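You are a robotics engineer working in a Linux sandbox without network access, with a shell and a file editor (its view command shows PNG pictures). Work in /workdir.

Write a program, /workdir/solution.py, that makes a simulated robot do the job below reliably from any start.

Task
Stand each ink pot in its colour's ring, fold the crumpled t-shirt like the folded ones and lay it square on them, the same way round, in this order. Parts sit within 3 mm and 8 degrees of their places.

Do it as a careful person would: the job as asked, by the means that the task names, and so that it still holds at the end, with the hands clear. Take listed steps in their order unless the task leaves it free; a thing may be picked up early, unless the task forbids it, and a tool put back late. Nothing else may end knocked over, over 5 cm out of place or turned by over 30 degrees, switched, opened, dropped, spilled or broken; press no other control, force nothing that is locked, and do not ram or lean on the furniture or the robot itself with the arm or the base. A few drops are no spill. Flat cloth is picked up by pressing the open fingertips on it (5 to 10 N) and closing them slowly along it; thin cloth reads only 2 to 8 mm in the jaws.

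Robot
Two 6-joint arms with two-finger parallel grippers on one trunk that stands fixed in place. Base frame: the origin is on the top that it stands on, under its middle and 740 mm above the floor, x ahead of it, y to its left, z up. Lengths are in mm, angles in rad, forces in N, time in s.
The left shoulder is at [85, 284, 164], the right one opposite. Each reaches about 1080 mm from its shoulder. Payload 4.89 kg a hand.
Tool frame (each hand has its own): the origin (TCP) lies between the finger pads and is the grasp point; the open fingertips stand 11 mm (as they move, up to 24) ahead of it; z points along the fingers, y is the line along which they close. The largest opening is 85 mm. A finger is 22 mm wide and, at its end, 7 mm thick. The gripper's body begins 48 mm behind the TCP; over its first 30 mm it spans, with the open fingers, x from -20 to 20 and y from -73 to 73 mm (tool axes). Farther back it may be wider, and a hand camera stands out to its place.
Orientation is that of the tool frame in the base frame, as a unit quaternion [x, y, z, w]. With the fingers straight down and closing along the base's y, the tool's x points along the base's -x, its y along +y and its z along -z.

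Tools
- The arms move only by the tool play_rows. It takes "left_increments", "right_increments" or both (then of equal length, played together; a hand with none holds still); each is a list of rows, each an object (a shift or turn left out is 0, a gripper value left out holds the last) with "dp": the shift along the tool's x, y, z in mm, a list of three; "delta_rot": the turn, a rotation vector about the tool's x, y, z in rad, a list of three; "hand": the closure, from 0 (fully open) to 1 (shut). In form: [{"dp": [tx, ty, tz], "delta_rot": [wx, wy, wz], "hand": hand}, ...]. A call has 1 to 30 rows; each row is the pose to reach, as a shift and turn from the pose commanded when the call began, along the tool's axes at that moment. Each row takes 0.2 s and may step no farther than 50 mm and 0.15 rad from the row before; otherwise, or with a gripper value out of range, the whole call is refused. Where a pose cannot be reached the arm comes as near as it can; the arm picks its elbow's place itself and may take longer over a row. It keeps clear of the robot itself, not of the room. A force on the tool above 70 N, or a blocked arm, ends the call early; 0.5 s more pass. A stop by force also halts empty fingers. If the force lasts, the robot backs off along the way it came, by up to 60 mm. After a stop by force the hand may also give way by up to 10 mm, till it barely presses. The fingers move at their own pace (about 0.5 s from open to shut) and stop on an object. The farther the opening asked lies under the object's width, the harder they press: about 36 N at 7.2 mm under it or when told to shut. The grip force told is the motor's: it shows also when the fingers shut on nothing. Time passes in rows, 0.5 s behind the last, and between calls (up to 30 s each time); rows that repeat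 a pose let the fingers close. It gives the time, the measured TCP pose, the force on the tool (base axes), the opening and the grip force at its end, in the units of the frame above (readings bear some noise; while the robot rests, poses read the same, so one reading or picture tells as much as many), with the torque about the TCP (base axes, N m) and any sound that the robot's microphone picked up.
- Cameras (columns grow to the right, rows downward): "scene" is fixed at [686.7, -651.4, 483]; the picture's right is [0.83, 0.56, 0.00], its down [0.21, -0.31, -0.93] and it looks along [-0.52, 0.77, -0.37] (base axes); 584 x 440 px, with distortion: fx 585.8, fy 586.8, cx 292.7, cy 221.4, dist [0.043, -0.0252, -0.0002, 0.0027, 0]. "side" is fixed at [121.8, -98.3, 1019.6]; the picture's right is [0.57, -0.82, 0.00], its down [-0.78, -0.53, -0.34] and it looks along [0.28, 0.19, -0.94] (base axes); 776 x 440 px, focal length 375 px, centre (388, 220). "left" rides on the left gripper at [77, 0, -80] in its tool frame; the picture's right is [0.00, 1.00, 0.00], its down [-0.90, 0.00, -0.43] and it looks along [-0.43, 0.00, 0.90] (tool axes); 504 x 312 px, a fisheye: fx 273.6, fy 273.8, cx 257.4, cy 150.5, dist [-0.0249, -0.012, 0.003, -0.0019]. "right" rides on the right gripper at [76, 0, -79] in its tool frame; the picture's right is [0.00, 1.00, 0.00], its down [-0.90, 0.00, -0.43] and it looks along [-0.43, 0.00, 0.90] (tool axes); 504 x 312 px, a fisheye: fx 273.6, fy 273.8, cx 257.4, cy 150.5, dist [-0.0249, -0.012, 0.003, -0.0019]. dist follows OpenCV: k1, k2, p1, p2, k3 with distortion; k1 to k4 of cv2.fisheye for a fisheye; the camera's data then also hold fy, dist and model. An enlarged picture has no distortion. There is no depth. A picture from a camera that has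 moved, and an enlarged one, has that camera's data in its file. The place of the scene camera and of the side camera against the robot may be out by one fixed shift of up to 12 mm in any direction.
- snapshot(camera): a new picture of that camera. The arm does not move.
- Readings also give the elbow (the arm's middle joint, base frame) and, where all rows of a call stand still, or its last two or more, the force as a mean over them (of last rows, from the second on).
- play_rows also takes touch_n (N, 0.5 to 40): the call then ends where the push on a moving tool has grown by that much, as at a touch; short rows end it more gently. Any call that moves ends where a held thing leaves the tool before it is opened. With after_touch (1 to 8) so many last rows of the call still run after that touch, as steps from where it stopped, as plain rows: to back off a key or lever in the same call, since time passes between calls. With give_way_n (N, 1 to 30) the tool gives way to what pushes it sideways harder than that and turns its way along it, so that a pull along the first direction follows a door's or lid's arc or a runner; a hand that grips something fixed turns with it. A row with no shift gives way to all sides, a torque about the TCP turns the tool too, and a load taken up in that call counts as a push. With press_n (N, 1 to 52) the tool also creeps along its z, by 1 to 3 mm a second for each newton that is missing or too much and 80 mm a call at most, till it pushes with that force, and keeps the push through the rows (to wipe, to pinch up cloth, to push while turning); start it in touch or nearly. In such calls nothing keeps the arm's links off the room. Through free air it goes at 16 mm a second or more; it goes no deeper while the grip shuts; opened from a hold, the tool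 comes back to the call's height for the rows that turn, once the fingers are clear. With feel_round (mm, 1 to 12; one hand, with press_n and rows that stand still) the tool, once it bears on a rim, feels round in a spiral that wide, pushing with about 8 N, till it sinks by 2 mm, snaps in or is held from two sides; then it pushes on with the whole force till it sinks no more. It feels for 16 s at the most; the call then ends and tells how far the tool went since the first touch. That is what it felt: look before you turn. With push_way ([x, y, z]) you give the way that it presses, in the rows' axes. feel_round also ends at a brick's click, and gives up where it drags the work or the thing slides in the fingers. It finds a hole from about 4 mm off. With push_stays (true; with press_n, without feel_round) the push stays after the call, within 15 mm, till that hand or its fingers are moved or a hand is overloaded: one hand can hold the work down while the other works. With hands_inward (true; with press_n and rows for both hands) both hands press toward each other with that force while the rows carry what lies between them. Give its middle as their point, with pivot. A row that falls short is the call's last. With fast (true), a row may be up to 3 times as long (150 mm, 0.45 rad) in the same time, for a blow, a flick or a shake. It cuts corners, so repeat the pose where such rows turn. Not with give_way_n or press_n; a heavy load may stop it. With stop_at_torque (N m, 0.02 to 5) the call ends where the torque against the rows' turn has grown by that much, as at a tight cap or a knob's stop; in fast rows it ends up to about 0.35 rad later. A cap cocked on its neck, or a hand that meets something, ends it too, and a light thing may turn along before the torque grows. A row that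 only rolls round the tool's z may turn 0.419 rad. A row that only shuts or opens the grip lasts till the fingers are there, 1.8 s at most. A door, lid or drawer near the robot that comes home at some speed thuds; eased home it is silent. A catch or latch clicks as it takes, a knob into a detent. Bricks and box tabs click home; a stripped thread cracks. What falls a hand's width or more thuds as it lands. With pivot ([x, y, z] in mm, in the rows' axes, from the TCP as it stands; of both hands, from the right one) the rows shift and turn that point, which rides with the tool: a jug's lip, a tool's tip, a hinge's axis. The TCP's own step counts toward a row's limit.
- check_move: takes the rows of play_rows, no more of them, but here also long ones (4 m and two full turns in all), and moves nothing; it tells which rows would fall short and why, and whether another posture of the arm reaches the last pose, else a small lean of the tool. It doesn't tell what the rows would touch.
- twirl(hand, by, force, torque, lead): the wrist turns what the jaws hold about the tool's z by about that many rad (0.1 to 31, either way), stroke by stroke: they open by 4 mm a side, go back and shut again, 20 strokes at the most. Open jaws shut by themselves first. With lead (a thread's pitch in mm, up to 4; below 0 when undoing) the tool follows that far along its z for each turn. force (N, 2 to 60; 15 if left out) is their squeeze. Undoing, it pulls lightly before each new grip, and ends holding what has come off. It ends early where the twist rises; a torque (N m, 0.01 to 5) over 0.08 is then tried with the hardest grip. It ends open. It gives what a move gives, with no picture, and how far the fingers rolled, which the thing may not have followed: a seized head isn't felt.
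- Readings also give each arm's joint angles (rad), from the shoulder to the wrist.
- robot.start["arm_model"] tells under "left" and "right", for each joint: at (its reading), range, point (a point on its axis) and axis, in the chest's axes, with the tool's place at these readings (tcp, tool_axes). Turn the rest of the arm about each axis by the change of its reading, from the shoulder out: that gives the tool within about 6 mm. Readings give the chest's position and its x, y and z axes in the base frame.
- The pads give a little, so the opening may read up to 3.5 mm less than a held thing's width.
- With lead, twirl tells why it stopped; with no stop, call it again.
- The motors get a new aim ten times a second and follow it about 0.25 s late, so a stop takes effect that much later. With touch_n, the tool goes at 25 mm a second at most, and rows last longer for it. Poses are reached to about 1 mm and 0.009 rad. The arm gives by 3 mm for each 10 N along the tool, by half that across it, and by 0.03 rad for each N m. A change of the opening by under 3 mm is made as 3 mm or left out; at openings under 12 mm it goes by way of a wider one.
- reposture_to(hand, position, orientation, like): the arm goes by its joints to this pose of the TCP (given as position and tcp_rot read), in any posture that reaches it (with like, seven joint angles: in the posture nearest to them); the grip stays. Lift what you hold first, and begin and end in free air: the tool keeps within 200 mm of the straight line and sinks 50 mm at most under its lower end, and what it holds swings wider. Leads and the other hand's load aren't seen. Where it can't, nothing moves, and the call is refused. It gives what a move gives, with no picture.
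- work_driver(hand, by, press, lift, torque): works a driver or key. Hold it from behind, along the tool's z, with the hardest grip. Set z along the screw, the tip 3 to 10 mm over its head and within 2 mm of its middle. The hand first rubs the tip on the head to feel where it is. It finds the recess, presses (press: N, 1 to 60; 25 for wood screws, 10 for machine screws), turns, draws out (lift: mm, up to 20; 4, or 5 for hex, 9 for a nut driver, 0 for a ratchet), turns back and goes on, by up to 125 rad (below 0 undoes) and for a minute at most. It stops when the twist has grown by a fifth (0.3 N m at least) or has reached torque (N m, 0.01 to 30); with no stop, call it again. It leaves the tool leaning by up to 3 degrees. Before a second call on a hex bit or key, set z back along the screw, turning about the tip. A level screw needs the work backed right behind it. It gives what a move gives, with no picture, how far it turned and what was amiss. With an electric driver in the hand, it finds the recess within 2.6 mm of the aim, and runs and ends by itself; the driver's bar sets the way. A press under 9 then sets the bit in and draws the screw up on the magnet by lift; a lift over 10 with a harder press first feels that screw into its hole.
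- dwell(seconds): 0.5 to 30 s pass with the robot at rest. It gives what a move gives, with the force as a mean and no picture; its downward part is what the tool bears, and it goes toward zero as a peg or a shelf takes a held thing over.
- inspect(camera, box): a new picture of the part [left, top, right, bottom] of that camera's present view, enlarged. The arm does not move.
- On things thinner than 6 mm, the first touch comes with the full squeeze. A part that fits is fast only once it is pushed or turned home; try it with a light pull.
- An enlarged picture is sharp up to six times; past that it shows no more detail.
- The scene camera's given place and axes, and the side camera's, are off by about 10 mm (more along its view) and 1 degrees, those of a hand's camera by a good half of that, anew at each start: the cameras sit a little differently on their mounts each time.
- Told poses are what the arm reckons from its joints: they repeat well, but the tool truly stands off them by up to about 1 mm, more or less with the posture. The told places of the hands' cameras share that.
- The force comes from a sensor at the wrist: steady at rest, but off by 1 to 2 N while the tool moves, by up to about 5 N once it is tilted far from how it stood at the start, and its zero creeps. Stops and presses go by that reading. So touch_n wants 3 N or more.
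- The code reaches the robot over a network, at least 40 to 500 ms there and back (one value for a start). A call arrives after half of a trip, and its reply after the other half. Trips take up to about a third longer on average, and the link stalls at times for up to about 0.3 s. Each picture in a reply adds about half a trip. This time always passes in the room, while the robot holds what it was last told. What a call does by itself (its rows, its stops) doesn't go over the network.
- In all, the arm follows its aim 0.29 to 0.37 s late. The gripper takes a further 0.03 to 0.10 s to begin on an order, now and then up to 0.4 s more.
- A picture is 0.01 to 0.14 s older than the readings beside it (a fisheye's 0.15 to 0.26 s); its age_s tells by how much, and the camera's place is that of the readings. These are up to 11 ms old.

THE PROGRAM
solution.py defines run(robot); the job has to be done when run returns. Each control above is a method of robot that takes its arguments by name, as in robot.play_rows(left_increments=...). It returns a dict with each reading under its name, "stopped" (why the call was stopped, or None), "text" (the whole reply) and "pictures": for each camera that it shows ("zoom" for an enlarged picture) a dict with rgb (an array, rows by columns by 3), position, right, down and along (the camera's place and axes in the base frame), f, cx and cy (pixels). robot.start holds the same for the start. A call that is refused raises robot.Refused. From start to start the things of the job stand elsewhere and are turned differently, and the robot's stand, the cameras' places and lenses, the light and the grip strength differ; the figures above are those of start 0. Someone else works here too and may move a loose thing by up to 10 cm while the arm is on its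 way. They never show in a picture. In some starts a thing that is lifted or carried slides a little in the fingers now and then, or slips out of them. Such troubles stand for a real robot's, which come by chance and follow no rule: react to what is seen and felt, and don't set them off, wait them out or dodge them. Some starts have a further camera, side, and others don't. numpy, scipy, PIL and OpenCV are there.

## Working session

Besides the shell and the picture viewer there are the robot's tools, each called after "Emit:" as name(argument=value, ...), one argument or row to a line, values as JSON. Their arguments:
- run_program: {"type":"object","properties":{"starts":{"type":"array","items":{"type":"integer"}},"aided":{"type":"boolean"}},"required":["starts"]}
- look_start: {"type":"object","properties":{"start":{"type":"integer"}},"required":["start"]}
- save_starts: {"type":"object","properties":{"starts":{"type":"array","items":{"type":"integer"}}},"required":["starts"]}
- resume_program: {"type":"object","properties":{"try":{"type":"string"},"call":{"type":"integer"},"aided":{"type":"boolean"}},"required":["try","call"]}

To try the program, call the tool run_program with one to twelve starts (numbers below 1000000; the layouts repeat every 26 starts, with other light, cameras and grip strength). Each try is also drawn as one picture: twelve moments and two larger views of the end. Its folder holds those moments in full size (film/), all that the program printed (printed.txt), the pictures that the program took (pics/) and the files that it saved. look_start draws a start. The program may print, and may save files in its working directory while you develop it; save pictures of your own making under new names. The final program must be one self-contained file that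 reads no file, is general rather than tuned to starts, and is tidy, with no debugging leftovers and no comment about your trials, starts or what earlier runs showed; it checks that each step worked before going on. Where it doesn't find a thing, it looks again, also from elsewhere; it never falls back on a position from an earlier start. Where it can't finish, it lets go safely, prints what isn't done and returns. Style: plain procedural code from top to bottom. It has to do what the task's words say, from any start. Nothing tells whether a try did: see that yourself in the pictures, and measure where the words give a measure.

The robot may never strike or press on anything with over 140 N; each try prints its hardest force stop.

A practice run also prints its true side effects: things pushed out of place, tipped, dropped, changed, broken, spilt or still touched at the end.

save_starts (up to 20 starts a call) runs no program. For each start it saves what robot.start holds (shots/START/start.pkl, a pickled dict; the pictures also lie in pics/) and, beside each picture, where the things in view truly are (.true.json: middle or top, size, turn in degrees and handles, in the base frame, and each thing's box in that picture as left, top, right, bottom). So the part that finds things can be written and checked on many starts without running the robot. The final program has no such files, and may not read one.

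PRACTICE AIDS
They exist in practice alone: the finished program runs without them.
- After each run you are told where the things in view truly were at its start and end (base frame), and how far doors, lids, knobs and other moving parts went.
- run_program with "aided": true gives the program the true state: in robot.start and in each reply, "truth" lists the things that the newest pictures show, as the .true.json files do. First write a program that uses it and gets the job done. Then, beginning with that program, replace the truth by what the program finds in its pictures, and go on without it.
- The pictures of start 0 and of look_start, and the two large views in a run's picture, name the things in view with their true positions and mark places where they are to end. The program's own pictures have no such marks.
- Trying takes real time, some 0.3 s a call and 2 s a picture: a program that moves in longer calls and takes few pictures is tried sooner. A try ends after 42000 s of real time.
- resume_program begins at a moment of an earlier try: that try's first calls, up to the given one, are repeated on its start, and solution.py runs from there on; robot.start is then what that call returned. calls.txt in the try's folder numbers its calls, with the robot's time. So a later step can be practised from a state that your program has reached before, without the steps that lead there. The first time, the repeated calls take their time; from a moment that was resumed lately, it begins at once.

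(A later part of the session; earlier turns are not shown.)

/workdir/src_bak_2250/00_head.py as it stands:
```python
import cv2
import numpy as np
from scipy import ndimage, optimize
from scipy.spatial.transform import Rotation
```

View /workdir/view/a.png

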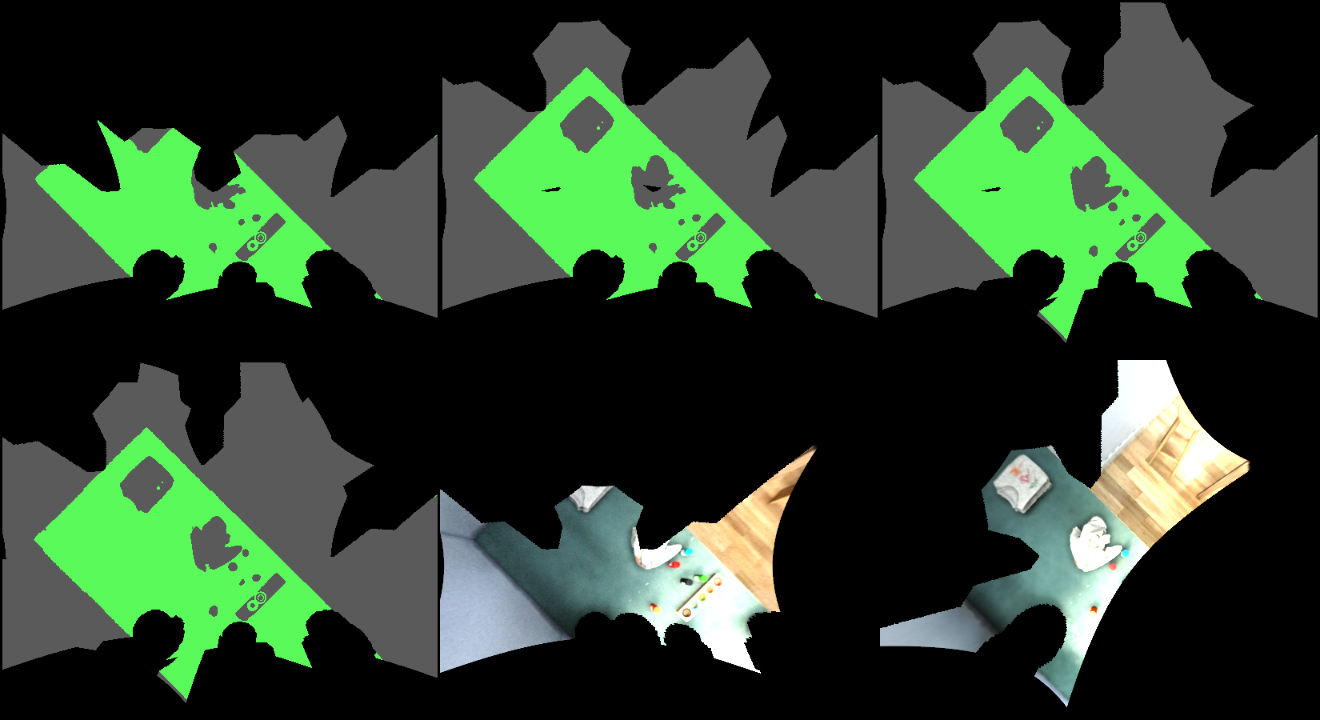

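```bash
cd /workdir; wc -l src/*.py; cat src/00_head.py src/10_motion.py
```

```text
    5 src/00_head.py
  135 src/10_motion.py
   91 src/20_arm.py
  225 src/25_plan.py
  194 src/30_see.py
  113 src/40_room.py
  476 src/50_pots.py
  177 src/60_cloth.py
  155 src/70_tracks.py
  200 src/80_shirt.py
   31 src/90_run.py
 1802 total
import cv2
import numpy as np
from scipy import ndimage, optimize, spatial
from scipy.spatial.transform import Rotation


# ---------------------------------------------------------------- poses and motion

HANDS = ('left', 'right')
UP = np.array([0., 0., 1.])
OPENING = 85.                        # mm between the pads when fully open
TIP = 24.                            # shut fingertips stand this far ahead of the TCP
STATE = {}                           # the robot, its last readings, and what has been found out about the room


class GiveUp(Exception):
    """The job cannot go on."""


def unit(v):
    v = np.asarray(v, float)
    return v / max(np.linalg.norm(v), 1e-9)


def distance(a, b):
    """Distance as seen from above."""
    return float(np.hypot(a[0] - b[0], a[1] - b[1]))


def heading(v):
    return np.degrees(np.arctan2(v[1], v[0]))


def direction(degrees):
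    return np.stack([np.cos(np.radians(degrees)), np.sin(np.radians(degrees))], -1)


def wrap(degrees):
    return (degrees + 180) % 360 - 180


def at(xy, z):
    return np.array([xy[0], xy[1], z], float)


def frame(origin, angle):
    """A flat frame: u runs along the heading `angle`, v to its left."""
    return np.r_[np.asarray(origin, float)[:2], angle]


def place(F, u, v, z=0.):
    u, v, z = np.broadcast_arrays(u, v, z)
    c, s = direction(F[2])
    return np.stack([F[0] + c * u - s * v, F[1] + s * u + c * v, z], -1).astype(float)


def local(F, points):
    c, s = direction(F[2])
    return (np.asarray(points, float)[..., :2] - F[:2]) @ np.array([[c, -s], [s, c]])


def spin(axis, degrees):
    return Rotation.from_rotvec(np.radians(degrees) * unit(axis)).as_matrix()


def down(yaw, pitch=0., roll=0.):
    """Fingers down, the camera on the side opposite to `yaw`; pitch swings the fingers toward `yaw`, roll to its left."""
    return spin(UP, yaw) @ spin([0, 1, 0], -pitch) @ spin([1, 0, 0], roll) @ np.diag([-1., 1., -1.])


def angle_between(R1, R2):
    return float(np.arccos(np.clip((np.trace(R1.T @ R2) - 1) / 2, -1, 1)))


def between(a, b, t):
    turn = Rotation.from_matrix(a[1].T @ b[1]).as_rotvec()
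    return a[0] + t * (b[0] - a[0]), a[1] @ Rotation.from_rotvec(t * turn).as_matrix()


def raised(pose_, height):
    return pose_[0] + height * UP, pose_[1]


def pose(hand):
    reading = STATE['reading']
    return np.array(reading[hand + '_position'], float), Rotation.from_quat(reading[hand + '_tcp_rot']).as_matrix()


def width(hand):
    return STATE['reading'][hand + '_width']


def play(paths, openings=None, **options):
    """Play rows (hand -> poses), with the jaws going to `openings` (hand -> mm, or a list with one entry a row).
    Returns why the hands did not get to the last row, or None."""
    count, scale = len(next(iter(paths.values()))), 3 if options.get('fast') else 1
    for first in range(0, count, 29):
        parts = {hand: path[first:first + 29] for hand, path in paths.items()}
        # An arm that lags may have farther to go to the first row than a row allows.
        lags = any(np.linalg.norm(part[0][0] - pose(hand)[0]) > 49.5 * scale or angle_between(part[0][1], pose(hand)[1]) > 0.149 * scale
                   for hand, part in parts.items())
        arguments = {}
        for hand, part in parts.items():
            p0, R0 = pose(hand)
            gaps = (openings or {}).get(hand)
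            rows = []
            for (p, R), gap in [(between((p0, R0), part[0], 0.5), None)] * lags + list(zip(part, gaps[first:] if isinstance(gaps, list) else [gaps] * count)):
                rows.append({'dp': (R0.T @ (p - p0)).tolist(), 'delta_rot': Rotation.from_matrix(R0.T @ R).as_rotvec().tolist()})
                if gap is not None:
                    rows[-1]['hand'] = float(np.clip(1 - gap / OPENING, 0, 1))
            arguments[hand + '_increments'] = rows
        STATE['reading'] = STATE['robot'].play_rows(**arguments, **options)
        log_call(parts, 0, options)  # DEV
        if STATE['reading']['stopped']:
            return STATE['reading']['stopped']
        ends = [(pose(hand), part[-1]) for hand, part in parts.items()]
        if any(np.linalg.norm(a[0] - b[0]) > 10 or angle_between(a[1], b[1]) > 0.08 for a, b in ends):
            return 'the arm fell short'
    return None


def rows_through(routes, starts, step=48., turn=0.145):
    """Rows through waypoints (hand -> equally many poses), the hands in time with each other. step: mm a row, or one value a waypoint."""
    paths, now = {hand: [] for hand in routes}, dict(starts)
    for k, length in enumerate(np.broadcast_to(step, len(next(iter(routes.values()))))):
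        count = int(np.ceil(max(max(np.linalg.norm(route[k][0] - now[hand][0]) / length, angle_between(now[hand][1], route[k][1]) / turn, 1)
                                for hand, route in routes.items())))
        for hand, route in routes.items():
            paths[hand] += [between(now[hand], route[k], (i + 1) / count) for i in range(count)]
            now[hand] = route[k]
    return paths


def move(routes, step=48., openings=None, **options):
    starts = {hand: pose(hand) for hand in routes}
    return play(rows_through(routes, starts, step, 0.43 if options.get('fast') else 0.145), openings, **options)


def jaws(hands, opening):
    return move({hand: [pose(hand)] for hand in hands}, openings={hand: opening for hand in hands})
```

```bash
cd /workdir; cat src/20_arm.py src/25_plan.py
```

```text
# ---------------------------------------------------------------- the arms' shape, and room for it

FOOT = {'left': np.array([60., 420., 164.]), 'right': np.array([60., -420., 164.])}     # where an arm's first two axes meet
UPPER_ARM, FOREARM, WRIST_SIDE, WRIST, TOOL = 425., 392., 133.5, 100., 242.
# Balls (x, y, z, radius) that cover each link in its own axes, with the margin that the robot keeps from itself.
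LINKS = [np.array(balls, float) for balls in (
    [(0, 0, -105, 82), (0, 0, 5, 77)],
    [(80, 0, 0, 75), (143, 0, 0, 84), *[(138, y, 0, 56) for y in range(95, 356, 65)], (166, 425, 0, 75), (70, 425, 0, 66)],
    [*[(7, y, 0, 52) for y in range(10, 336, 65)], (2, 392, 0, 60), (64, 392, 0, 42), (126, 392, 0, 52)],
    [(-48, 0, 0, 44), (0, -28, 0, 50), (0, 34, 0, 47)],
    [(0, 0, -160, 42), (0, 0, -110, 34), (0, 48, -59, 24), (0, -48, -59, 24), (83, 0, -102, 23), (-50, 0, -94, 28), (0, 0, -8, 30), (0, 0, 11, 26)])]
SHOULDER_BALLS, WRIST_BALLS, FINGER_BALLS = 2, 20, 29                                   # where these begin among an arm's balls
TRUNK_BALLS = np.array([(6, 0, 25, 52), (-5, 0, 75, 38), (10, 0, 118, 24), (-70, 0, 118, 32),
                        *[(24 - 0.215 * z, 0, z, 19) for z in range(150, 900, 40)]], float)
SILL_DEPTH, SILL_HEIGHT = 72., 222.  # the window sill that sticks out of the wall behind the arms


def arm_balls(hand, p, R):
    """Balls (x, y, z, radius) that cover the arm with its tool at each of these poses, and the room left in its joints (mm)."""
    p, R = np.reshape(p, (-1, 3)), np.reshape(R, (-1, 3, 3))
    base = FOOT[hand] + 0 * p
    side = -1. if hand == 'left' else 1.
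    wrist = p - TOOL * R[:, :, 2]
    x, y, _ = (wrist - base).T
    radius = np.hypot(x, y)
    swing = np.arctan2(y, x) - side * np.arcsin(WRIST_SIDE / np.maximum(radius, WRIST_SIDE + 1))
    out = np.c_[np.cos(swing), np.sin(swing), 0 * swing]
    across = side * np.cross(UP, out)
    link = side * np.cross(R[:, :, 2], across)
    bend = np.linalg.norm(link, axis=1)
    link /= np.maximum(bend, 1e-6)[:, None]
    forearm_end = wrist - WRIST_SIDE * across - WRIST * link
    h, v = ((forearm_end - base) * out).sum(1), (forearm_end - base)[:, 2]
    span = np.hypot(h, v)
    lift = np.arctan2(v, h) + np.arccos(np.clip((UPPER_ARM ** 2 + span ** 2 - FOREARM ** 2) / (2 * UPPER_ARM * span), -1, 1))
    upper = UPPER_ARM * (np.cos(lift)[:, None] * out + np.sin(lift)[:, None] * UP)
    roll = np.arctan2((R[:, :, 1] * link).sum(1), -(R[:, :, 0] * link).sum(1))
    room = np.min([3 * (UPPER_ARM + FOREARM - 2 - span), span - 150, radius - WRIST_SIDE - 40,
                   300 * (2.95 - abs(roll)), 300 * (bend - 0.3)], axis=0)
    elbow = base + upper
    frames = [(base, np.eye(3)), (base, np.dstack([across, upper / UPPER_ARM])), (elbow, np.dstack([across, (forearm_end - elbow) / FOREARM])),
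              (wrist, np.dstack([link, R[:, :, 2]])), (p, R)]
    centres = [origin[:, None] + balls[:, :axes.shape[-1]] @ np.swapaxes(axes, -1, -2) for (origin, axes), balls in zip(frames, LINKS)]
    return np.dstack([np.hstack(centres), np.tile(np.vstack(LINKS)[:, 3], (len(p), 1))]), room


def gap_between(a, b):
    """Least gap between two sets of balls, over any leading axes."""
    a, b = a.astype(np.float32), b.astype(np.float32)
    square = (a[..., :3] ** 2).sum(-1)[..., :, None] + (b[..., :3] ** 2).sum(-1)[..., None, :] - 2 * a[..., :3] @ np.swapaxes(b[..., :3], -1, -2)
    return (np.sqrt(np.maximum(square, 0)) - a[..., :, None, 3] - b[..., None, :, 3]).min((-1, -2))


def outside(points, F, half):
    """How far points lie outside the rectangle with these half sides, as seen from above."""
    return np.linalg.norm(np.maximum(abs(local(F, points)) - half, 0), axis=-1)


def arm_room(hand, p, R):
    """The arm's balls at each pose, and its least room there: in its joints, to the table, walls, trunk, itself and what stands about."""
    balls, room = arm_balls(hand, p, R)
    moving, links = balls[:, SHOULDER_BALLS:], balls[:, SHOULDER_BALLS:FINGER_BALLS]
    rooms = [room, (links[..., 2] - links[..., 3]).min(1) + 12, gap_between(balls[:, WRIST_BALLS:], balls[:, :9]), gap_between(moving, TRUNK_BALLS)]
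    for normal, limit in STATE['walls']:
        gap = limit - moving[..., :2] @ normal
        if normal[0] < -0.3:
            gap = np.minimum(gap - 25, np.hypot(np.maximum(gap - SILL_DEPTH, 0), np.maximum(abs(moving[..., 2] - SILL_HEIGHT) - 25, 0)))
        rooms.append((gap - moving[..., 3]).min(1) + 6)
    rooms += [(np.hypot(outside(links, F, half), np.maximum(links[..., 2] - top, 0)) - links[..., 3]).min(1) + 12 for F, half, top in STATE['blocks']]
    return balls, np.min(rooms, axis=0)


def clearance(hand, *poses):
    return float(arm_room(hand, [p for p, _ in poses], [R for _, R in poses])[1].min())


def room_along(paths):
    """Least room while the hands play these rows together; a hand without rows stands still."""
    arms = {hand: arm_room(hand, *zip(*paths.get(hand, [pose(hand)]))) for hand in HANDS}
    return float(min(gap_between(arms['left'][0], arms['right'][0]).min(), *(arms[hand][1].min() for hand in paths)))


def other_hand(hand):
    return 'right' if hand == 'left' else 'left'


def outward(hand, p):
    """Heading from the arm's foot to p."""
    return heading(np.asarray(p)[:2] - FOOT[hand][:2])


# ---------------------------------------------------------------- paths that leave room

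ROOM = 32.                           # mm of clearance that counts as ample
TIGHT = 2.                           # and the least that will do


def tilt_to(z):
    """The shortest turn from fingers-down to fingers along z."""
    return spin(np.cross(-UP, z), np.degrees(np.arccos(np.clip(-z[2], -1, 1))))


def swing_of(hand, wrist):
    """Heading of the arm's plane, and the wrist's bearing and distance from the arm's foot."""
    bearing, radius = outward(hand, wrist), max(distance(wrist, FOOT[hand]), WRIST_SIDE + 1)
    return bearing + (1 if hand == 'left' else -1) * np.degrees(np.arcsin(WRIST_SIDE / radius)), bearing, radius


def arc(hand, a, b, bulge):
    """Closely spaced poses from a to b that go round the arm's foot, `bulge` mm wider halfway, and never wind the wrist through its stop."""
    ends = []
    for p, R in (a, b):
        swing, bearing, radius = swing_of(hand, p - TOOL * R[:, 2])
        ends.append(np.r_[bearing, radius, p[2], wrap(heading(-(tilt_to(R[:, 2]).T @ R)[:, 0]) - swing), R[:, 2]])
    poses = []
    for t in np.linspace(0, 1, 17)[1:-1]:
        bearing, radius, z, twist, *along = ends[0] + t * (ends[1] - ends[0])
        wrist, along = at(FOOT[hand][:2] + (radius + bulge * np.sin(np.pi * t)) * direction(bearing), 0), unit(along)
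        poses.append((at(wrist + TOOL * along, z), tilt_to(along) @ down(swing_of(hand, wrist)[0] + twist)))
    return poses + [b]


def spaced(poses, count=None):
    """Rows along a chain of poses, as few as the row limits allow or `count` of them."""
    cost = [max(np.linalg.norm(b[0] - a[0]) / 47, angle_between(a[1], b[1]) / 0.14, 1e-6) for a, b in zip(poses, poses[1:])]
    marks = np.r_[0, np.cumsum(cost)]
    rows = []
    for mark in np.linspace(0, marks[-1], (count or int(np.ceil(marks[-1]))) + 1)[1:]:
        k = min(np.searchsorted(marks, mark, 'right'), len(cost)) - 1
        rows.append(between(poses[k], poses[k + 1], (mark - marks[k]) / cost[k]))
    return rows


def chain_to(hand, start, goal, floor, bulge):
    """Poses from start to goal: straight up to `floor`, across, and straight down."""
    up, over = [(at(p, max(p[2], floor)), R) for p, R in (start, goal)]
    return [start, up] + arc(hand, up, over, bulge) + [goal]


def rest_pose(hand):
    """Out of the way, on the arm's own side."""
    rests = [(at(FOOT[hand][:2] + 480 * direction(bearing), 260), down(bearing)) for bearing in np.arange(40, -40, -10) * (1 if hand == 'left' else -1)]
    return rests[np.argmax(np.minimum(arm_room(hand, *zip(*rests))[1], 2 * ROOM))]


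def room_alone(hand, p, R):
    """The arm's least room at each pose while the other arm rests."""
    balls, room = arm_room(hand, p, R)
    return np.minimum(room, gap_between(balls, arm_balls(other_hand(hand), *rest_pose(other_hand(hand)))[0]))


def orders_of_travel(goals, floor):
    """Ways to reach the goals, the plainest first. Each is a list of stages: the goals of that stage, and the height to keep."""
    for height in (floor, floor + 120):
        yield [(goals, height)]
        for first in HANDS if len(goals) == 2 else ():
            yield [({hand: goals[hand]}, height) for hand in (first, other_hand(first))]
    for height in (floor, floor + 150):
        for first in HANDS:
            second = other_hand(first)
            yield [({hand: goal}, height) for hand, goal in ((first, rest_pose(first)), (second, goals.get(second)), (first, goals.get(first))) if goal]
        yield [({hand: rest_pose(hand) for hand in HANDS}, height), (goals, height)]


def parted(poses, gap):
    """Poses of both hands, each moved by `gap` away from the other."""
    away = at(unit(unit((poses['left'][0] - poses['right'][0])[:2]) + [0, 1]), 0)
    return {hand: (poses[hand][0] + side * gap * away, poses[hand][1]) for hand, side in zip(HANDS, (1, -1))}


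def ways_of_travel(goals, floor):
    """The orders of travel, then the same with wider arcs, and with the hands parting first or closing in at last."""
    for bulge in (0, 80, -60):
        yield from ((bulge, stages) for stages in orders_of_travel(goals, floor))
    for before, after in ((0, 60), (60, 0), (60, 60), (0, 120), (120, 0)) if len(goals) == 2 else ():
        first = [(parted({hand: pose(hand) for hand in HANDS}, before), floor)] * bool(before)
        yield from ((0, first + stages + [(goals, 0)] * bool(after)) for stages in orders_of_travel(parted(goals, after), floor))


def plan_travel(goals, floor, wanted, slowness=1):
    best = -1e9, None
    for bulge, stages in ways_of_travel(goals, floor):
        where, paths = {hand: pose(hand) for hand in HANDS}, {hand: [] for hand in HANDS}
        for targets, height in stages:
            chains = {hand: chain_to(hand, where[hand], goal, height, bulge) for hand, goal in targets.items()}
            count = slowness * max(len(spaced(chain)) for chain in chains.values())
            for hand in HANDS:
                paths[hand] += spaced(chains[hand], count) if hand in chains else [where[hand]] * count
            where.update(targets)
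        paths = {hand: paths[hand] for hand in HANDS if any(hand in targets for targets, _ in stages)}
        room = room_along(paths)
        if room > best[0] + 3:
            best = room, paths
        if room >= min(wanted, room_along({hand: path[:1] + path[-1:] for hand, path in paths.items()}) - 3):
            break
    log('   travel room', best[0]); best[0] < 5 and why_room(best[1])  # DEV
    if best[0] < min(TIGHT, room_along({hand: [pose(hand)] for hand in goals}) - 5):
        raise GiveUp('the arms have no room to get where they have to')
    return best[1]


def travel(goals, floor=120., openings=None, slowness=1):
    """Bring the hands to their goals (hand -> pose) through free air. Returns None, or why the call was stopped."""
    for attempt in range(3):
        paths = plan_travel(goals, floor + 40 * attempt, ROOM * (1 + attempt), slowness)
        count = len(next(iter(paths.values())))
        late = {hand: [None] * min(2, count - 1) + [gap] * count for hand, gap in (openings or {}).items()}
        why = play(paths, late)
        if why is None or STATE['reading']['stopped']:
            return why
        if attempt == 1:
            play(plan_travel({hand: rest_pose(hand) for hand in HANDS}, floor, ROOM))
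    raise GiveUp('the arms cannot get where they have to')


def travel_alone(hand, goal, floor=120., opening=None):
    """One hand goes to its goal while the other makes way."""
    return travel({hand: goal, other_hand(hand): rest_pose(other_hand(hand))}, floor, None if opening is None else {hand: opening})


def tip_pose(tip, R):
    """The pose at which the lowest edge of the shut fingertips is as high as `tip`, and their middle is over it."""
    return np.asarray(tip, float) - TIP * R[..., 2] + UP * 11 * abs(R[..., 2, :1]), R


TILTS = np.array([(pitch, roll) for roll in (0, 15, -15, 30, -30, 45, -45) for pitch in (0, 10, -10, 20, -20, 32, -32, 45, -45, 58, -58)])
TILTED = np.array([down(0, *tilt) for tilt in TILTS])


def crowding(room):
    return np.maximum(ROOM - room, 0) ** 2 / 4


def leanings(hand, track, turn, keep):
    """For each waypoint the likeliest tilts of this hand: their costs, numbers, positions, rotations and arm balls."""
    frames = []
    for n, (x, y, z, closing) in enumerate(track):
        # On the table both fingertips must touch, and near it an opening finger must not dig in.
        count = 9 if n == 0 else 55 if n == len(track) - 1 or z < 20 else len(TILTS)
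        p, R = tip_pose([x, y, z], spin(UP, closing + turn) @ TILTED[:count])
        balls, room = arm_room(hand, p, R)
        if n in (0, len(track) - 1):
            room = np.minimum(room, arm_room(hand, p + 80 * UP, R)[1] + 10)       # the hand comes and goes from above
        cost = np.hypot(*TILTS[:count].T) ** 2 / (50 if n == 0 else 150 if n == len(track) - 1 else 600) + crowding(room)
        cost += 2 * abs(abs(turn) - 90) * (n == 0)
        best = np.argsort(cost)[:keep]
        if room.max() < TIGHT - 5:
            return None
        frames.append((cost[best], best, p[best], R[best], balls[best, SHOULDER_BALLS:]))
    return frames


def least_cost(frames):
    return sum(frame_[0][0] for frame_ in frames)


def ways_to_follow(hand, track, keep):
    """The leanings for either way round of the hand; where both are cramped, also for pinches that are a little askew."""
    ways = []
    for turns in ((90, -90), (70, 110, -70, -110)):
        if min(map(least_cost, ways), default=1e9) > 70:
            ways += filter(None, (leanings(hand, track, turn, keep) for turn in turns))
    return sorted(ways, key=least_cost)[:3]


def lean_together(first, second):
    """The smoothest run of tilts for both hands that keeps the arms apart: its cost, and each hand's poses."""
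    totals = []
    for n, (a, b) in enumerate(zip(first, second)):
        total = a[0][:, None] + b[0][None] + crowding(gap_between(a[4][:, None], b[4][None]))
        if n:
            total = total + ((totals[-1][:, None] + change(first, n)[:, :, None]).min(0)[:, :, None] + change(second, n)).min(1)
        totals.append(total)
    picks = [np.unravel_index(totals[-1].argmin(), totals[-1].shape)]
    for n in range(len(totals) - 1, 0, -1):
        before = totals[n - 1] + change(first, n)[:, picks[0][0], None] + change(second, n)[None, :, picks[0][1]]
        picks.insert(0, np.unravel_index(before.argmin(), before.shape))
    return totals[-1].min(), [[(f[2][pick[k]], f[3][pick[k]]) for f, pick in zip(frames, picks)] for k, frames in enumerate((first, second))]


def change(frames, n):
    """Cost of going from each tilt at the waypoint before n to each tilt at n."""
    length = np.linalg.norm(frames[n][2].mean(0) - frames[n - 1][2].mean(0))
    return ((TILTS[frames[n - 1][1]][:, None] - TILTS[frames[n][1]][None]) ** 2).sum(2) / (30 + length)


def crossed(spots):
    """Whether the arms would have to reach across each other, which they cannot do from apart."""
    return all(side * wrap(outward(hand, spots[hand]) - outward(hand, spots[other_hand(hand)])) < 0 for hand, side in zip(HANDS, (1, -1)))


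def room_of(plan):
    return room_along(rows_through(plan, {hand: poses[0] for hand, poses in plan.items()}, 30))


def plan_grips(tracks, keep=24, limit=1e9):
    """Which hand follows which of two tracks, and how it leans on the way. A track's waypoints are x, y, z of the fingertips and the
    heading along which the fingers close; the first is where they pinch. Returns a cost and hand -> poses, or None."""
    best = limit, None
    for hands in (HANDS, HANDS[::-1]):
        if any(crossed({hand: track[n] for hand, track in zip(hands, tracks)}) for n in (0, -1)):
            continue
        options = []
        for hand, track in zip(hands, tracks):
            options.append(ways_to_follow(hand, track, keep) if all(options) else [])
        for first in options[0]:
            for second in options[1]:
                if least_cost(first + second) < best[0]:
                    cost, poses = lean_together(first, second)
                    plan = dict(zip(hands, poses))
                    cost += 2 * crowding(room_of(plan)) if cost < best[0] else 0
                    if cost < best[0]:
                        best = cost, plan
    return best
```

```bash
cd /workdir; cat src/30_see.py src/40_room.py
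```

```text
# ---------------------------------------------------------------- pictures

MOUNT_PLAY = np.array([5, 5, 5, 0.6, 0.6, 0.6])       # how far a hand's camera may sit off its told place (mm) and axes (degrees)


def project(picture, points):
    """Pixels (column, row) at which these points show."""
    d = np.asarray(points, float) - picture['position']
    x, y, z = d @ picture['right'], d @ picture['down'], d @ picture['along']
    if picture.get('model') == 'fisheye':
        k, r = picture['dist'], np.hypot(x, y) + 1e-9
        t = np.minimum(np.arctan2(r, z), 1.35)
        scale = t * (1 + k[0] * t ** 2 + k[1] * t ** 4 + k[2] * t ** 6 + k[3] * t ** 8) / r
    else:
        scale = 1 / np.maximum(z, 1.)
    return np.stack([picture['cx'] + picture['f'] * x * scale, picture['cy'] + picture.get('fy', picture['f']) * y * scale], -1)


def rays(picture, pixels):
    pixels = np.asarray(pixels, float)
    x = (pixels[..., 0] - picture['cx']) / picture['f']
    y = (pixels[..., 1] - picture['cy']) / picture.get('fy', picture['f'])
    z = np.ones_like(x)
    if picture.get('model') == 'fisheye':
        k, r = picture['dist'], np.hypot(x, y) + 1e-9
        t = r
        for _ in range(8):
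            t = r / (1 + k[0] * t ** 2 + k[1] * t ** 4 + k[2] * t ** 6 + k[3] * t ** 8)
        x, y, z = x * np.sin(t) / r, y * np.sin(t) / r, np.cos(t)
    d = x[..., None] * picture['right'] + y[..., None] * picture['down'] + z[..., None] * picture['along']
    return d / np.linalg.norm(d, axis=-1, keepdims=True)


def on_plane(picture, pixels, z):
    d = rays(picture, pixels)
    return picture['position'] + d * (z - picture['position'][2]) / np.minimum(d[..., 2:], -1e-3)


def mounted(picture, mount):
    """The picture with its camera where it truly sits: `mount` is its shift (mm) and turn (degrees) in the tool's axes."""
    R, told = picture['tool'][1], picture['told']
    turn = R @ Rotation.from_rotvec(np.radians(mount[3:])).as_matrix() @ R.T
    return dict(picture, position=told[0] + R @ mount[:3], right=turn @ told[1], down=turn @ told[2], along=turn @ told[3])


def take(hand, box=None):
    """A picture of that hand's camera (enlarged, with a box), with a mask of what the robot leaves clear in it."""
    robot = STATE['robot']
    reply = robot.snapshot(camera=hand) if box is None else robot.inspect(camera=hand, box=box)
    STATE['reading'] = {**STATE['reading'], **reply}
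    picture = reply['pictures'][hand if box is None else 'zoom']
    told = [np.array(picture[key], float) for key in ('position', 'right', 'down', 'along')]
    picture = mounted(dict(picture, told=told, tool=pose(hand), hand=hand), STATE['mount'][hand])
    picture['clear'] = finger_mask(picture, width(hand)) & arm_mask(picture)
    note_picture(picture, reply)  # DEV
    return picture


def arm_mask(picture):
    height, breadth = picture['rgb'].shape[:2]
    d = rays(picture, np.dstack(np.meshgrid(np.arange(1, breadth, 3), np.arange(1, height, 3))))
    balls = np.vstack([TRUNK_BALLS + [0, 0, 0, 15]] + [arm_balls(hand, *pose(hand))[0][0, :16 if hand == picture['hand'] else None] for hand in HANDS])
    toward = balls[:, :3] - picture['position']
    hidden = (d @ toward.T > np.sqrt(np.maximum((toward ** 2).sum(1) - (balls[:, 3] + 10) ** 2, 0))).any(2)
    return cv2.resize((~hidden).astype(np.uint8), (breadth, height), interpolation=cv2.INTER_NEAREST)


def finger_mask(picture, opening):
    p, R = picture['tool']
    half, tip = opening / 2, TIP - 13 * (opening / OPENING) ** 2
    clear = np.ones(picture['rgb'].shape[:2], np.uint8)
    for side in (1, -1):
        corners = [(x, side * y, z) for x in (-14, 14) for y, z in ((half - 3, tip + 3), (half + 13, tip + 3), (half + 26, -28), (half - 3, -28))]
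        links = [(x, side * y, z) for x in (-22, 22) for y, z in ((half + 30, tip - 38), (half - 5, tip - 42), (0, -55), (0, -85), (80, -85))]
        for part in (corners, links):
            pixels = np.clip(project(picture, p + np.array(part) @ R.T), -5000, 5000)
            cv2.fillConvexPoly(clear, cv2.convexHull(pixels.astype(np.int32)), 0)
    return clear


def viewpoint(hand, target, yaw, height, lead=0.):
    """A pose whose camera sees `target` from this far, from as straight above as the arm allows, and what it costs.
    The picture's lower edge is toward `yaw`; the target shows `lead` degrees above its middle."""
    slants = np.array([0, 10, -10, 20, -20, 30, 40, 50, 60])
    sights = np.array([at(np.sin(slant) * direction(outward(hand, target)), -np.cos(slant)) for slant in np.radians(slants)])
    R = np.array([tilt_to(sight) for sight in sights]) @ down(yaw, lead - 25.5)
    p = at(target, 0) - height * sights - R @ [77., 0., -80.]
    cost = abs(slants) + crowding(room_alone(hand, p, R) - 10)
    return cost.min(), (p[cost.argmin()], R[cost.argmin()])


def plan_view(picture, F, us, vs, z):
    """The picture laid onto the level z (rows along u, columns along v), and where it holds anything."""
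    pixels = project(picture, place(F, us[:, None], vs[None], z)).astype(np.float32)
    rgb = cv2.remap(picture['rgb'], pixels[..., 0], pixels[..., 1], cv2.INTER_LINEAR).astype(np.float32)
    return rgb, cv2.remap(picture['clear'], pixels[..., 0], pixels[..., 1], cv2.INTER_NEAREST) > 0


def tints(rgb, blur=1.):
    """Log ratios of red and of blue to green, and the log brightness."""
    logs = np.log(cv2.GaussianBlur(np.asarray(rgb, np.float32), (0, 0), blur) + 6)
    return np.dstack([logs[..., 0] - logs[..., 1], logs[..., 2] - logs[..., 1]]), logs.mean(2)


def commonest(tint):
    counts, a, b = np.histogram2d(tint[:, 0], tint[:, 1], 100, [[-1, 1], [-1, 1]])
    i, j = np.unravel_index(ndimage.gaussian_filter(counts, 1.5).argmax(), counts.shape)
    return np.array([a[i], b[j]]) + 0.01


def disc(radius):
    return cv2.getStructuringElement(cv2.MORPH_ELLIPSE, (2 * int(radius) + 1,) * 2)


def opened(mask, radius):
    return cv2.morphologyEx(mask.astype(np.uint8), cv2.MORPH_OPEN, disc(radius)) > 0


def closed(mask, radius):
    return cv2.morphologyEx(mask.astype(np.uint8), cv2.MORPH_CLOSE, disc(radius)) > 0


def bare_mask(tint, seen):
    """Where the green top shows."""
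    green = -tint.mean(2)
    likely = seen & (tint[..., 0] < 0.05) & (green > 0.06)
    usual = np.median(green[likely]) if likely.any() else 1.
    return seen & (tint[..., 0] < 0.08) & (green > usual / 2) & (green < usual + 0.16)


def cloth_mask(rgb, seen, step):
    """Pale cloth on the green top; doubtful pixels go to the side that no sharp edge parts them from. step: mm a pixel."""
    tint, light = tints(rgb, max(1.5 / step, 0.6))
    green = seen & (tint[..., 0] < -0.12) & (light > 3)
    if not green.any():
        return green
    table, floor = commonest(tint[green]), np.median(light[green])
    pale = seen & (np.linalg.norm(tint - table, axis=2) > 0.14) & (np.abs(tint - [0.04, -0.07]).max(2) < 0.16) & (light > floor - 0.1)
    if not pale.any():
        return pale
    cloth = np.median(tint[pale], 0)
    along = (tint - table) @ (cloth - table) / np.sum((cloth - table) ** 2)
    apart = np.linalg.norm(tint - cloth, axis=2)
    marks = np.zeros(seen.shape, np.int32)
    marks[opened((along < 0.4) & (np.linalg.norm(tint - table, axis=2) < apart), 4 / step) | opened(apart > 0.25, 11 / step)
          | opened(light < floor - 0.7, 5 / step) | ~seen] = 1
    marks[opened(seen & (along > 0.85) & (apart < 0.12) & (light > floor - 0.25), 4 / step)] = 2
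    flooded = cv2.watershed((255 * np.sqrt(cv2.GaussianBlur(rgb, (0, 0), max(1 / step, 0.5)) / 255)).astype(np.uint8), marks)
    mask = (flooded == 2) | ((flooded < 0) & (along > 0.6) & seen)
    return opened(ndimage.binary_fill_holes(closed(mask, 3 / step)), 4 / step)


def colour_steps(picture, middle, z, reach):
    """A function that tells how much the colour changes across points of the level z, from `apart` before them to as far behind."""
    offsets = np.arange(-reach, reach, 0.5)
    rgb, seen = plan_view(picture, frame(middle, 0), offsets, offsets, z)
    image = np.sqrt(cv2.GaussianBlur(rgb, (0, 0), 1.2))

    def steps(points, normals, apart):
        cells = [(2 * (points + side * apart * normals - middle[:2] + reach)).astype(np.float32) for side in (1, -1)]
        a, b = [cv2.remap(image, c[..., 1], c[..., 0], cv2.INTER_LINEAR) for c in cells]
        return np.linalg.norm(a - b, axis=-1) * np.minimum(*[cv2.remap(seen.astype(np.uint8), c[..., 1], c[..., 0], cv2.INTER_NEAREST) for c in cells])

    return steps


def nearest_edges(steps, points, normals):
    """How far along its normal the edge near each point lies, and how clear it is (0 to 1)."""
    out = np.arange(-3, 3.01, 0.25)
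    profile = steps(points + out[:, None, None] * normals, normals, 1.)
    peak = np.maximum(profile - 0.7 * profile.max(0), 0) + 1e-9
    return out @ peak / peak.sum(0), np.clip(profile.max(0) - 0.4, 0, 1)


def fit_round(picture, guess, circles, reach):
    """Where an upright round thing stands, from the colour steps along its outline. circles: (radius, z) of its top rim and,
    for a cylinder, of its foot. Looks within `reach` of the guess. Returns the place and the share of the outline that agrees."""
    top, eye = circles[0][1], picture['position']
    steps, normals = colour_steps(picture, guess, top, 60. + reach), direction(np.arange(0, 360, 6))

    def outline(middle):
        rims = np.array([eye[:2] + (middle + radius * normals - eye[:2]) * (eye[2] - top) / (eye[2] - z) for radius, z in circles])
        return rims[(rims * normals).sum(2).argmax(0), np.arange(len(normals))]

    shifts = place(BASE, *np.meshgrid(*[np.arange(-reach, reach + 0.1, 1.)] * 2))[..., :2].reshape(-1, 2)
    middle = guess[:2] + shifts[np.minimum(steps(outline(guess[:2]) + shifts[:, None], normals, 2.3), 4.).mean(1).argmax()]
    for _ in range(3):
        edge, weight = nearest_edges(steps, outline(middle), normals)
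        fit = optimize.least_squares(lambda q: np.r_[weight * (normals @ q[:2] + q[2] - edge), 0.3 * q], np.zeros(3), loss='cauchy', f_scale=0.4).x
        middle = middle + fit[:2]
    log('   round', middle, 'grow', fit[2] * 10, 'share', 100 * np.mean((abs(edge - fit[2]) < 1) & (weight > 0.3)))  # DEV
    return middle, np.mean((abs(edge - fit[2]) < 1) & (weight > 0.3)) * (1 - max(abs(fit[2]) - 1.5, 0) / 4)


# ---------------------------------------------------------------- the table and what is on it

BASE = frame((0, 0), 0)
CELL = 4.
MAP_X, MAP_Y = np.arange(-400, 1400, CELL), np.arange(-1000, 1200, CELL)
MAP = place(BASE, MAP_X[:, None], MAP_Y[None])[..., :2]
RACK_HALF = np.array([140., 32.])


def overview(pictures):
    """A map from several pictures: where the bare top shows, what was seen at all, and how much redder than blue it is."""
    bare, warmth, nearest = np.zeros(MAP.shape[:2], bool), np.zeros(MAP.shape[:2]), np.full(MAP.shape[:2], 1000.)
    for picture in pictures:
        rgb, seen = plan_view(picture, BASE, MAP_X, MAP_Y, 5.)
        tint, _ = tints(rgb, 0.8)
        away = np.linalg.norm(MAP - picture['position'][:2], axis=2)
        better = ndimage.binary_erosion(seen, iterations=3) & (away < nearest)
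        bare[better], warmth[better], nearest[better] = bare_mask(tint, seen)[better], (tint[..., 0] - tint[..., 1])[better], away[better]
    return bare, nearest < 1000, warmth


def find_edges(bare, seen, warmth):
    """The top's straight edges as (outward normal, distance from the origin), and those of them at which a wall rises."""
    labels, count = ndimage.label(opened(bare, 3))
    top = np.isin(labels, 1 + np.nonzero(np.bincount(labels.ravel())[1:] * CELL ** 2 > 250 ** 2)[0])
    if not top.any():
        return [], []
    outer = MAP[top & ~ndimage.binary_erosion(top)]
    rim = MAP[top & ndimage.binary_dilation(seen & ~top) & ndimage.binary_erosion(seen, iterations=5)]
    normals = direction(np.arange(0, 360, 0.5))
    limits = np.percentile(outer @ normals.T, 99, axis=0)
    support = (abs(rim @ normals.T - limits) < 10).sum(0).reshape(4, -1)
    best = support.sum(0).argmax()
    edges, walls = [], []
    for k in np.nonzero(support[:, best] * CELL > 200)[0] * support.shape[1] + best:
        along = rim @ normals[k]
        edges.append((normals[k], np.median(along[abs(along - limits[k]) < 14])))
        beyond = seen & (abs(MAP @ normals[k] - edges[-1][1] - 90) < 60)
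        if not beyond.any() or np.median(warmth[beyond]) < np.median(warmth[top]) + 0.24:        # the floor is wood, the walls are grey
            walls.append(edges[-1])
    return edges, walls


def on_table(points):
    """How far these points are inside the top's edges."""
    points = np.asarray(points)[..., :2]
    return np.min([limit - points @ normal for normal, limit in STATE['edges']] + [np.full(points.shape[:-1], 1000.)], axis=0)


def find_rack(things, bare):
    """The frame of the long block that has bare top along both of its sides."""
    offsets = place(BASE, *np.meshgrid(*[np.arange(-44, 45) * CELL] * 2, indexing='ij'))
    best = 0.55, None
    for angle in range(0, 180, 4):
        q = local(frame((0, 0), angle), offsets)
        parts = [(things, (abs(q) < RACK_HALF - 6).all(2))] + [(bare, (abs(q - [0, side * 52]) < [RACK_HALF[0], 8]).all(2)) for side in (1, -1)]
        shares = np.array([cv2.filter2D(mask.astype(np.float32), -1, (part / part.sum()).astype(np.float32)) for mask, part in parts])
        score = shares[0] * np.minimum(shares[1:].min(0) + 0.2, 1)
        if score.max() > best[0]:
            best = score.max(), frame(MAP.reshape(-1, 2)[score.argmax()], angle)
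    log('rack', best)  # DEV
    return best[1]


def find_garments(things, seen):
    """The large patches on the top, the squarest first: middle, and whether all of it was in view."""
    labels, count = ndimage.label(opened(things, 6))
    patches = []
    for k in range(1, count + 1):
        points = MAP[labels == k]
        if len(points) * CELL ** 2 > 110 ** 2:
            border = ndimage.binary_dilation(labels == k, iterations=3) & (labels != k)
            fill = len(points) * CELL ** 2 / np.prod(np.add(cv2.minAreaRect(points.astype(np.float32))[1], CELL))
            patches.append((-fill, *points.mean(0), seen[border].mean() > 0.9, len(points) * CELL ** 2 / 100))
    log('patches', patches)  # DEV
    return [(np.array([x, y]), whole) for _, x, y, whole, _ in sorted(patches)]


def read_overview(pictures):
    """Note the edges and walls; returns the rack's frame and the garments."""
    bare, seen, warmth = overview(pictures)
    STATE['edges'], walls = find_edges(bare, seen, warmth)
    STATE['walls'] = STATE['walls'][:1] + walls
    things = seen & ~bare & (on_table(MAP) > 12)
    rack = find_rack(ndimage.binary_fill_holes(closed(things, 3)), bare)
    if rack is not None:
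        things &= outside(MAP, rack, RACK_HALF) > 15
    return rack, find_garments(things, seen)


def survey():
    """Look the top over, from further places while something is missing. Returns the pictures, the rack, the heap and the pile."""
    tag('survey')  # DEV
    views = {hand: viewpoint(hand, target, 0, 590)[1] for hand, target in (('left', (370, 400)), ('right', (340, -180)))}
    travel(views)
    pictures = [take(hand) for hand in HANDS]
    further = [(800, 550), (650, 50), (250, 650), (350, -550)]
    for attempt in range(7):
        rack, garments = read_overview(pictures)
        log('edges', [(heading(n), d) for n, d in STATE['edges']], 'walls', [(heading(n), d) for n, d in STATE['walls']])  # DEV
        cut = [middle for middle, whole in garments if not whole and attempt < 3]
        if rack is not None and len(garments) == 2 and not cut:
            return pictures, rack, garments[1][0], garments[0][0]
        if not cut and not further:
            break
        target = cut[attempt % len(cut)] if cut else further.pop(0)
        cost, view, hand = min(((*viewpoint(hand, target, outward(hand, target), 560, 8), hand) for hand in HANDS), key=lambda o: o[0])
        if cost < 100:
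            travel_alone(hand, view)
            pictures.append(take(hand))
    raise GiveUp('the rack, the t-shirt or the pile was not found')
```

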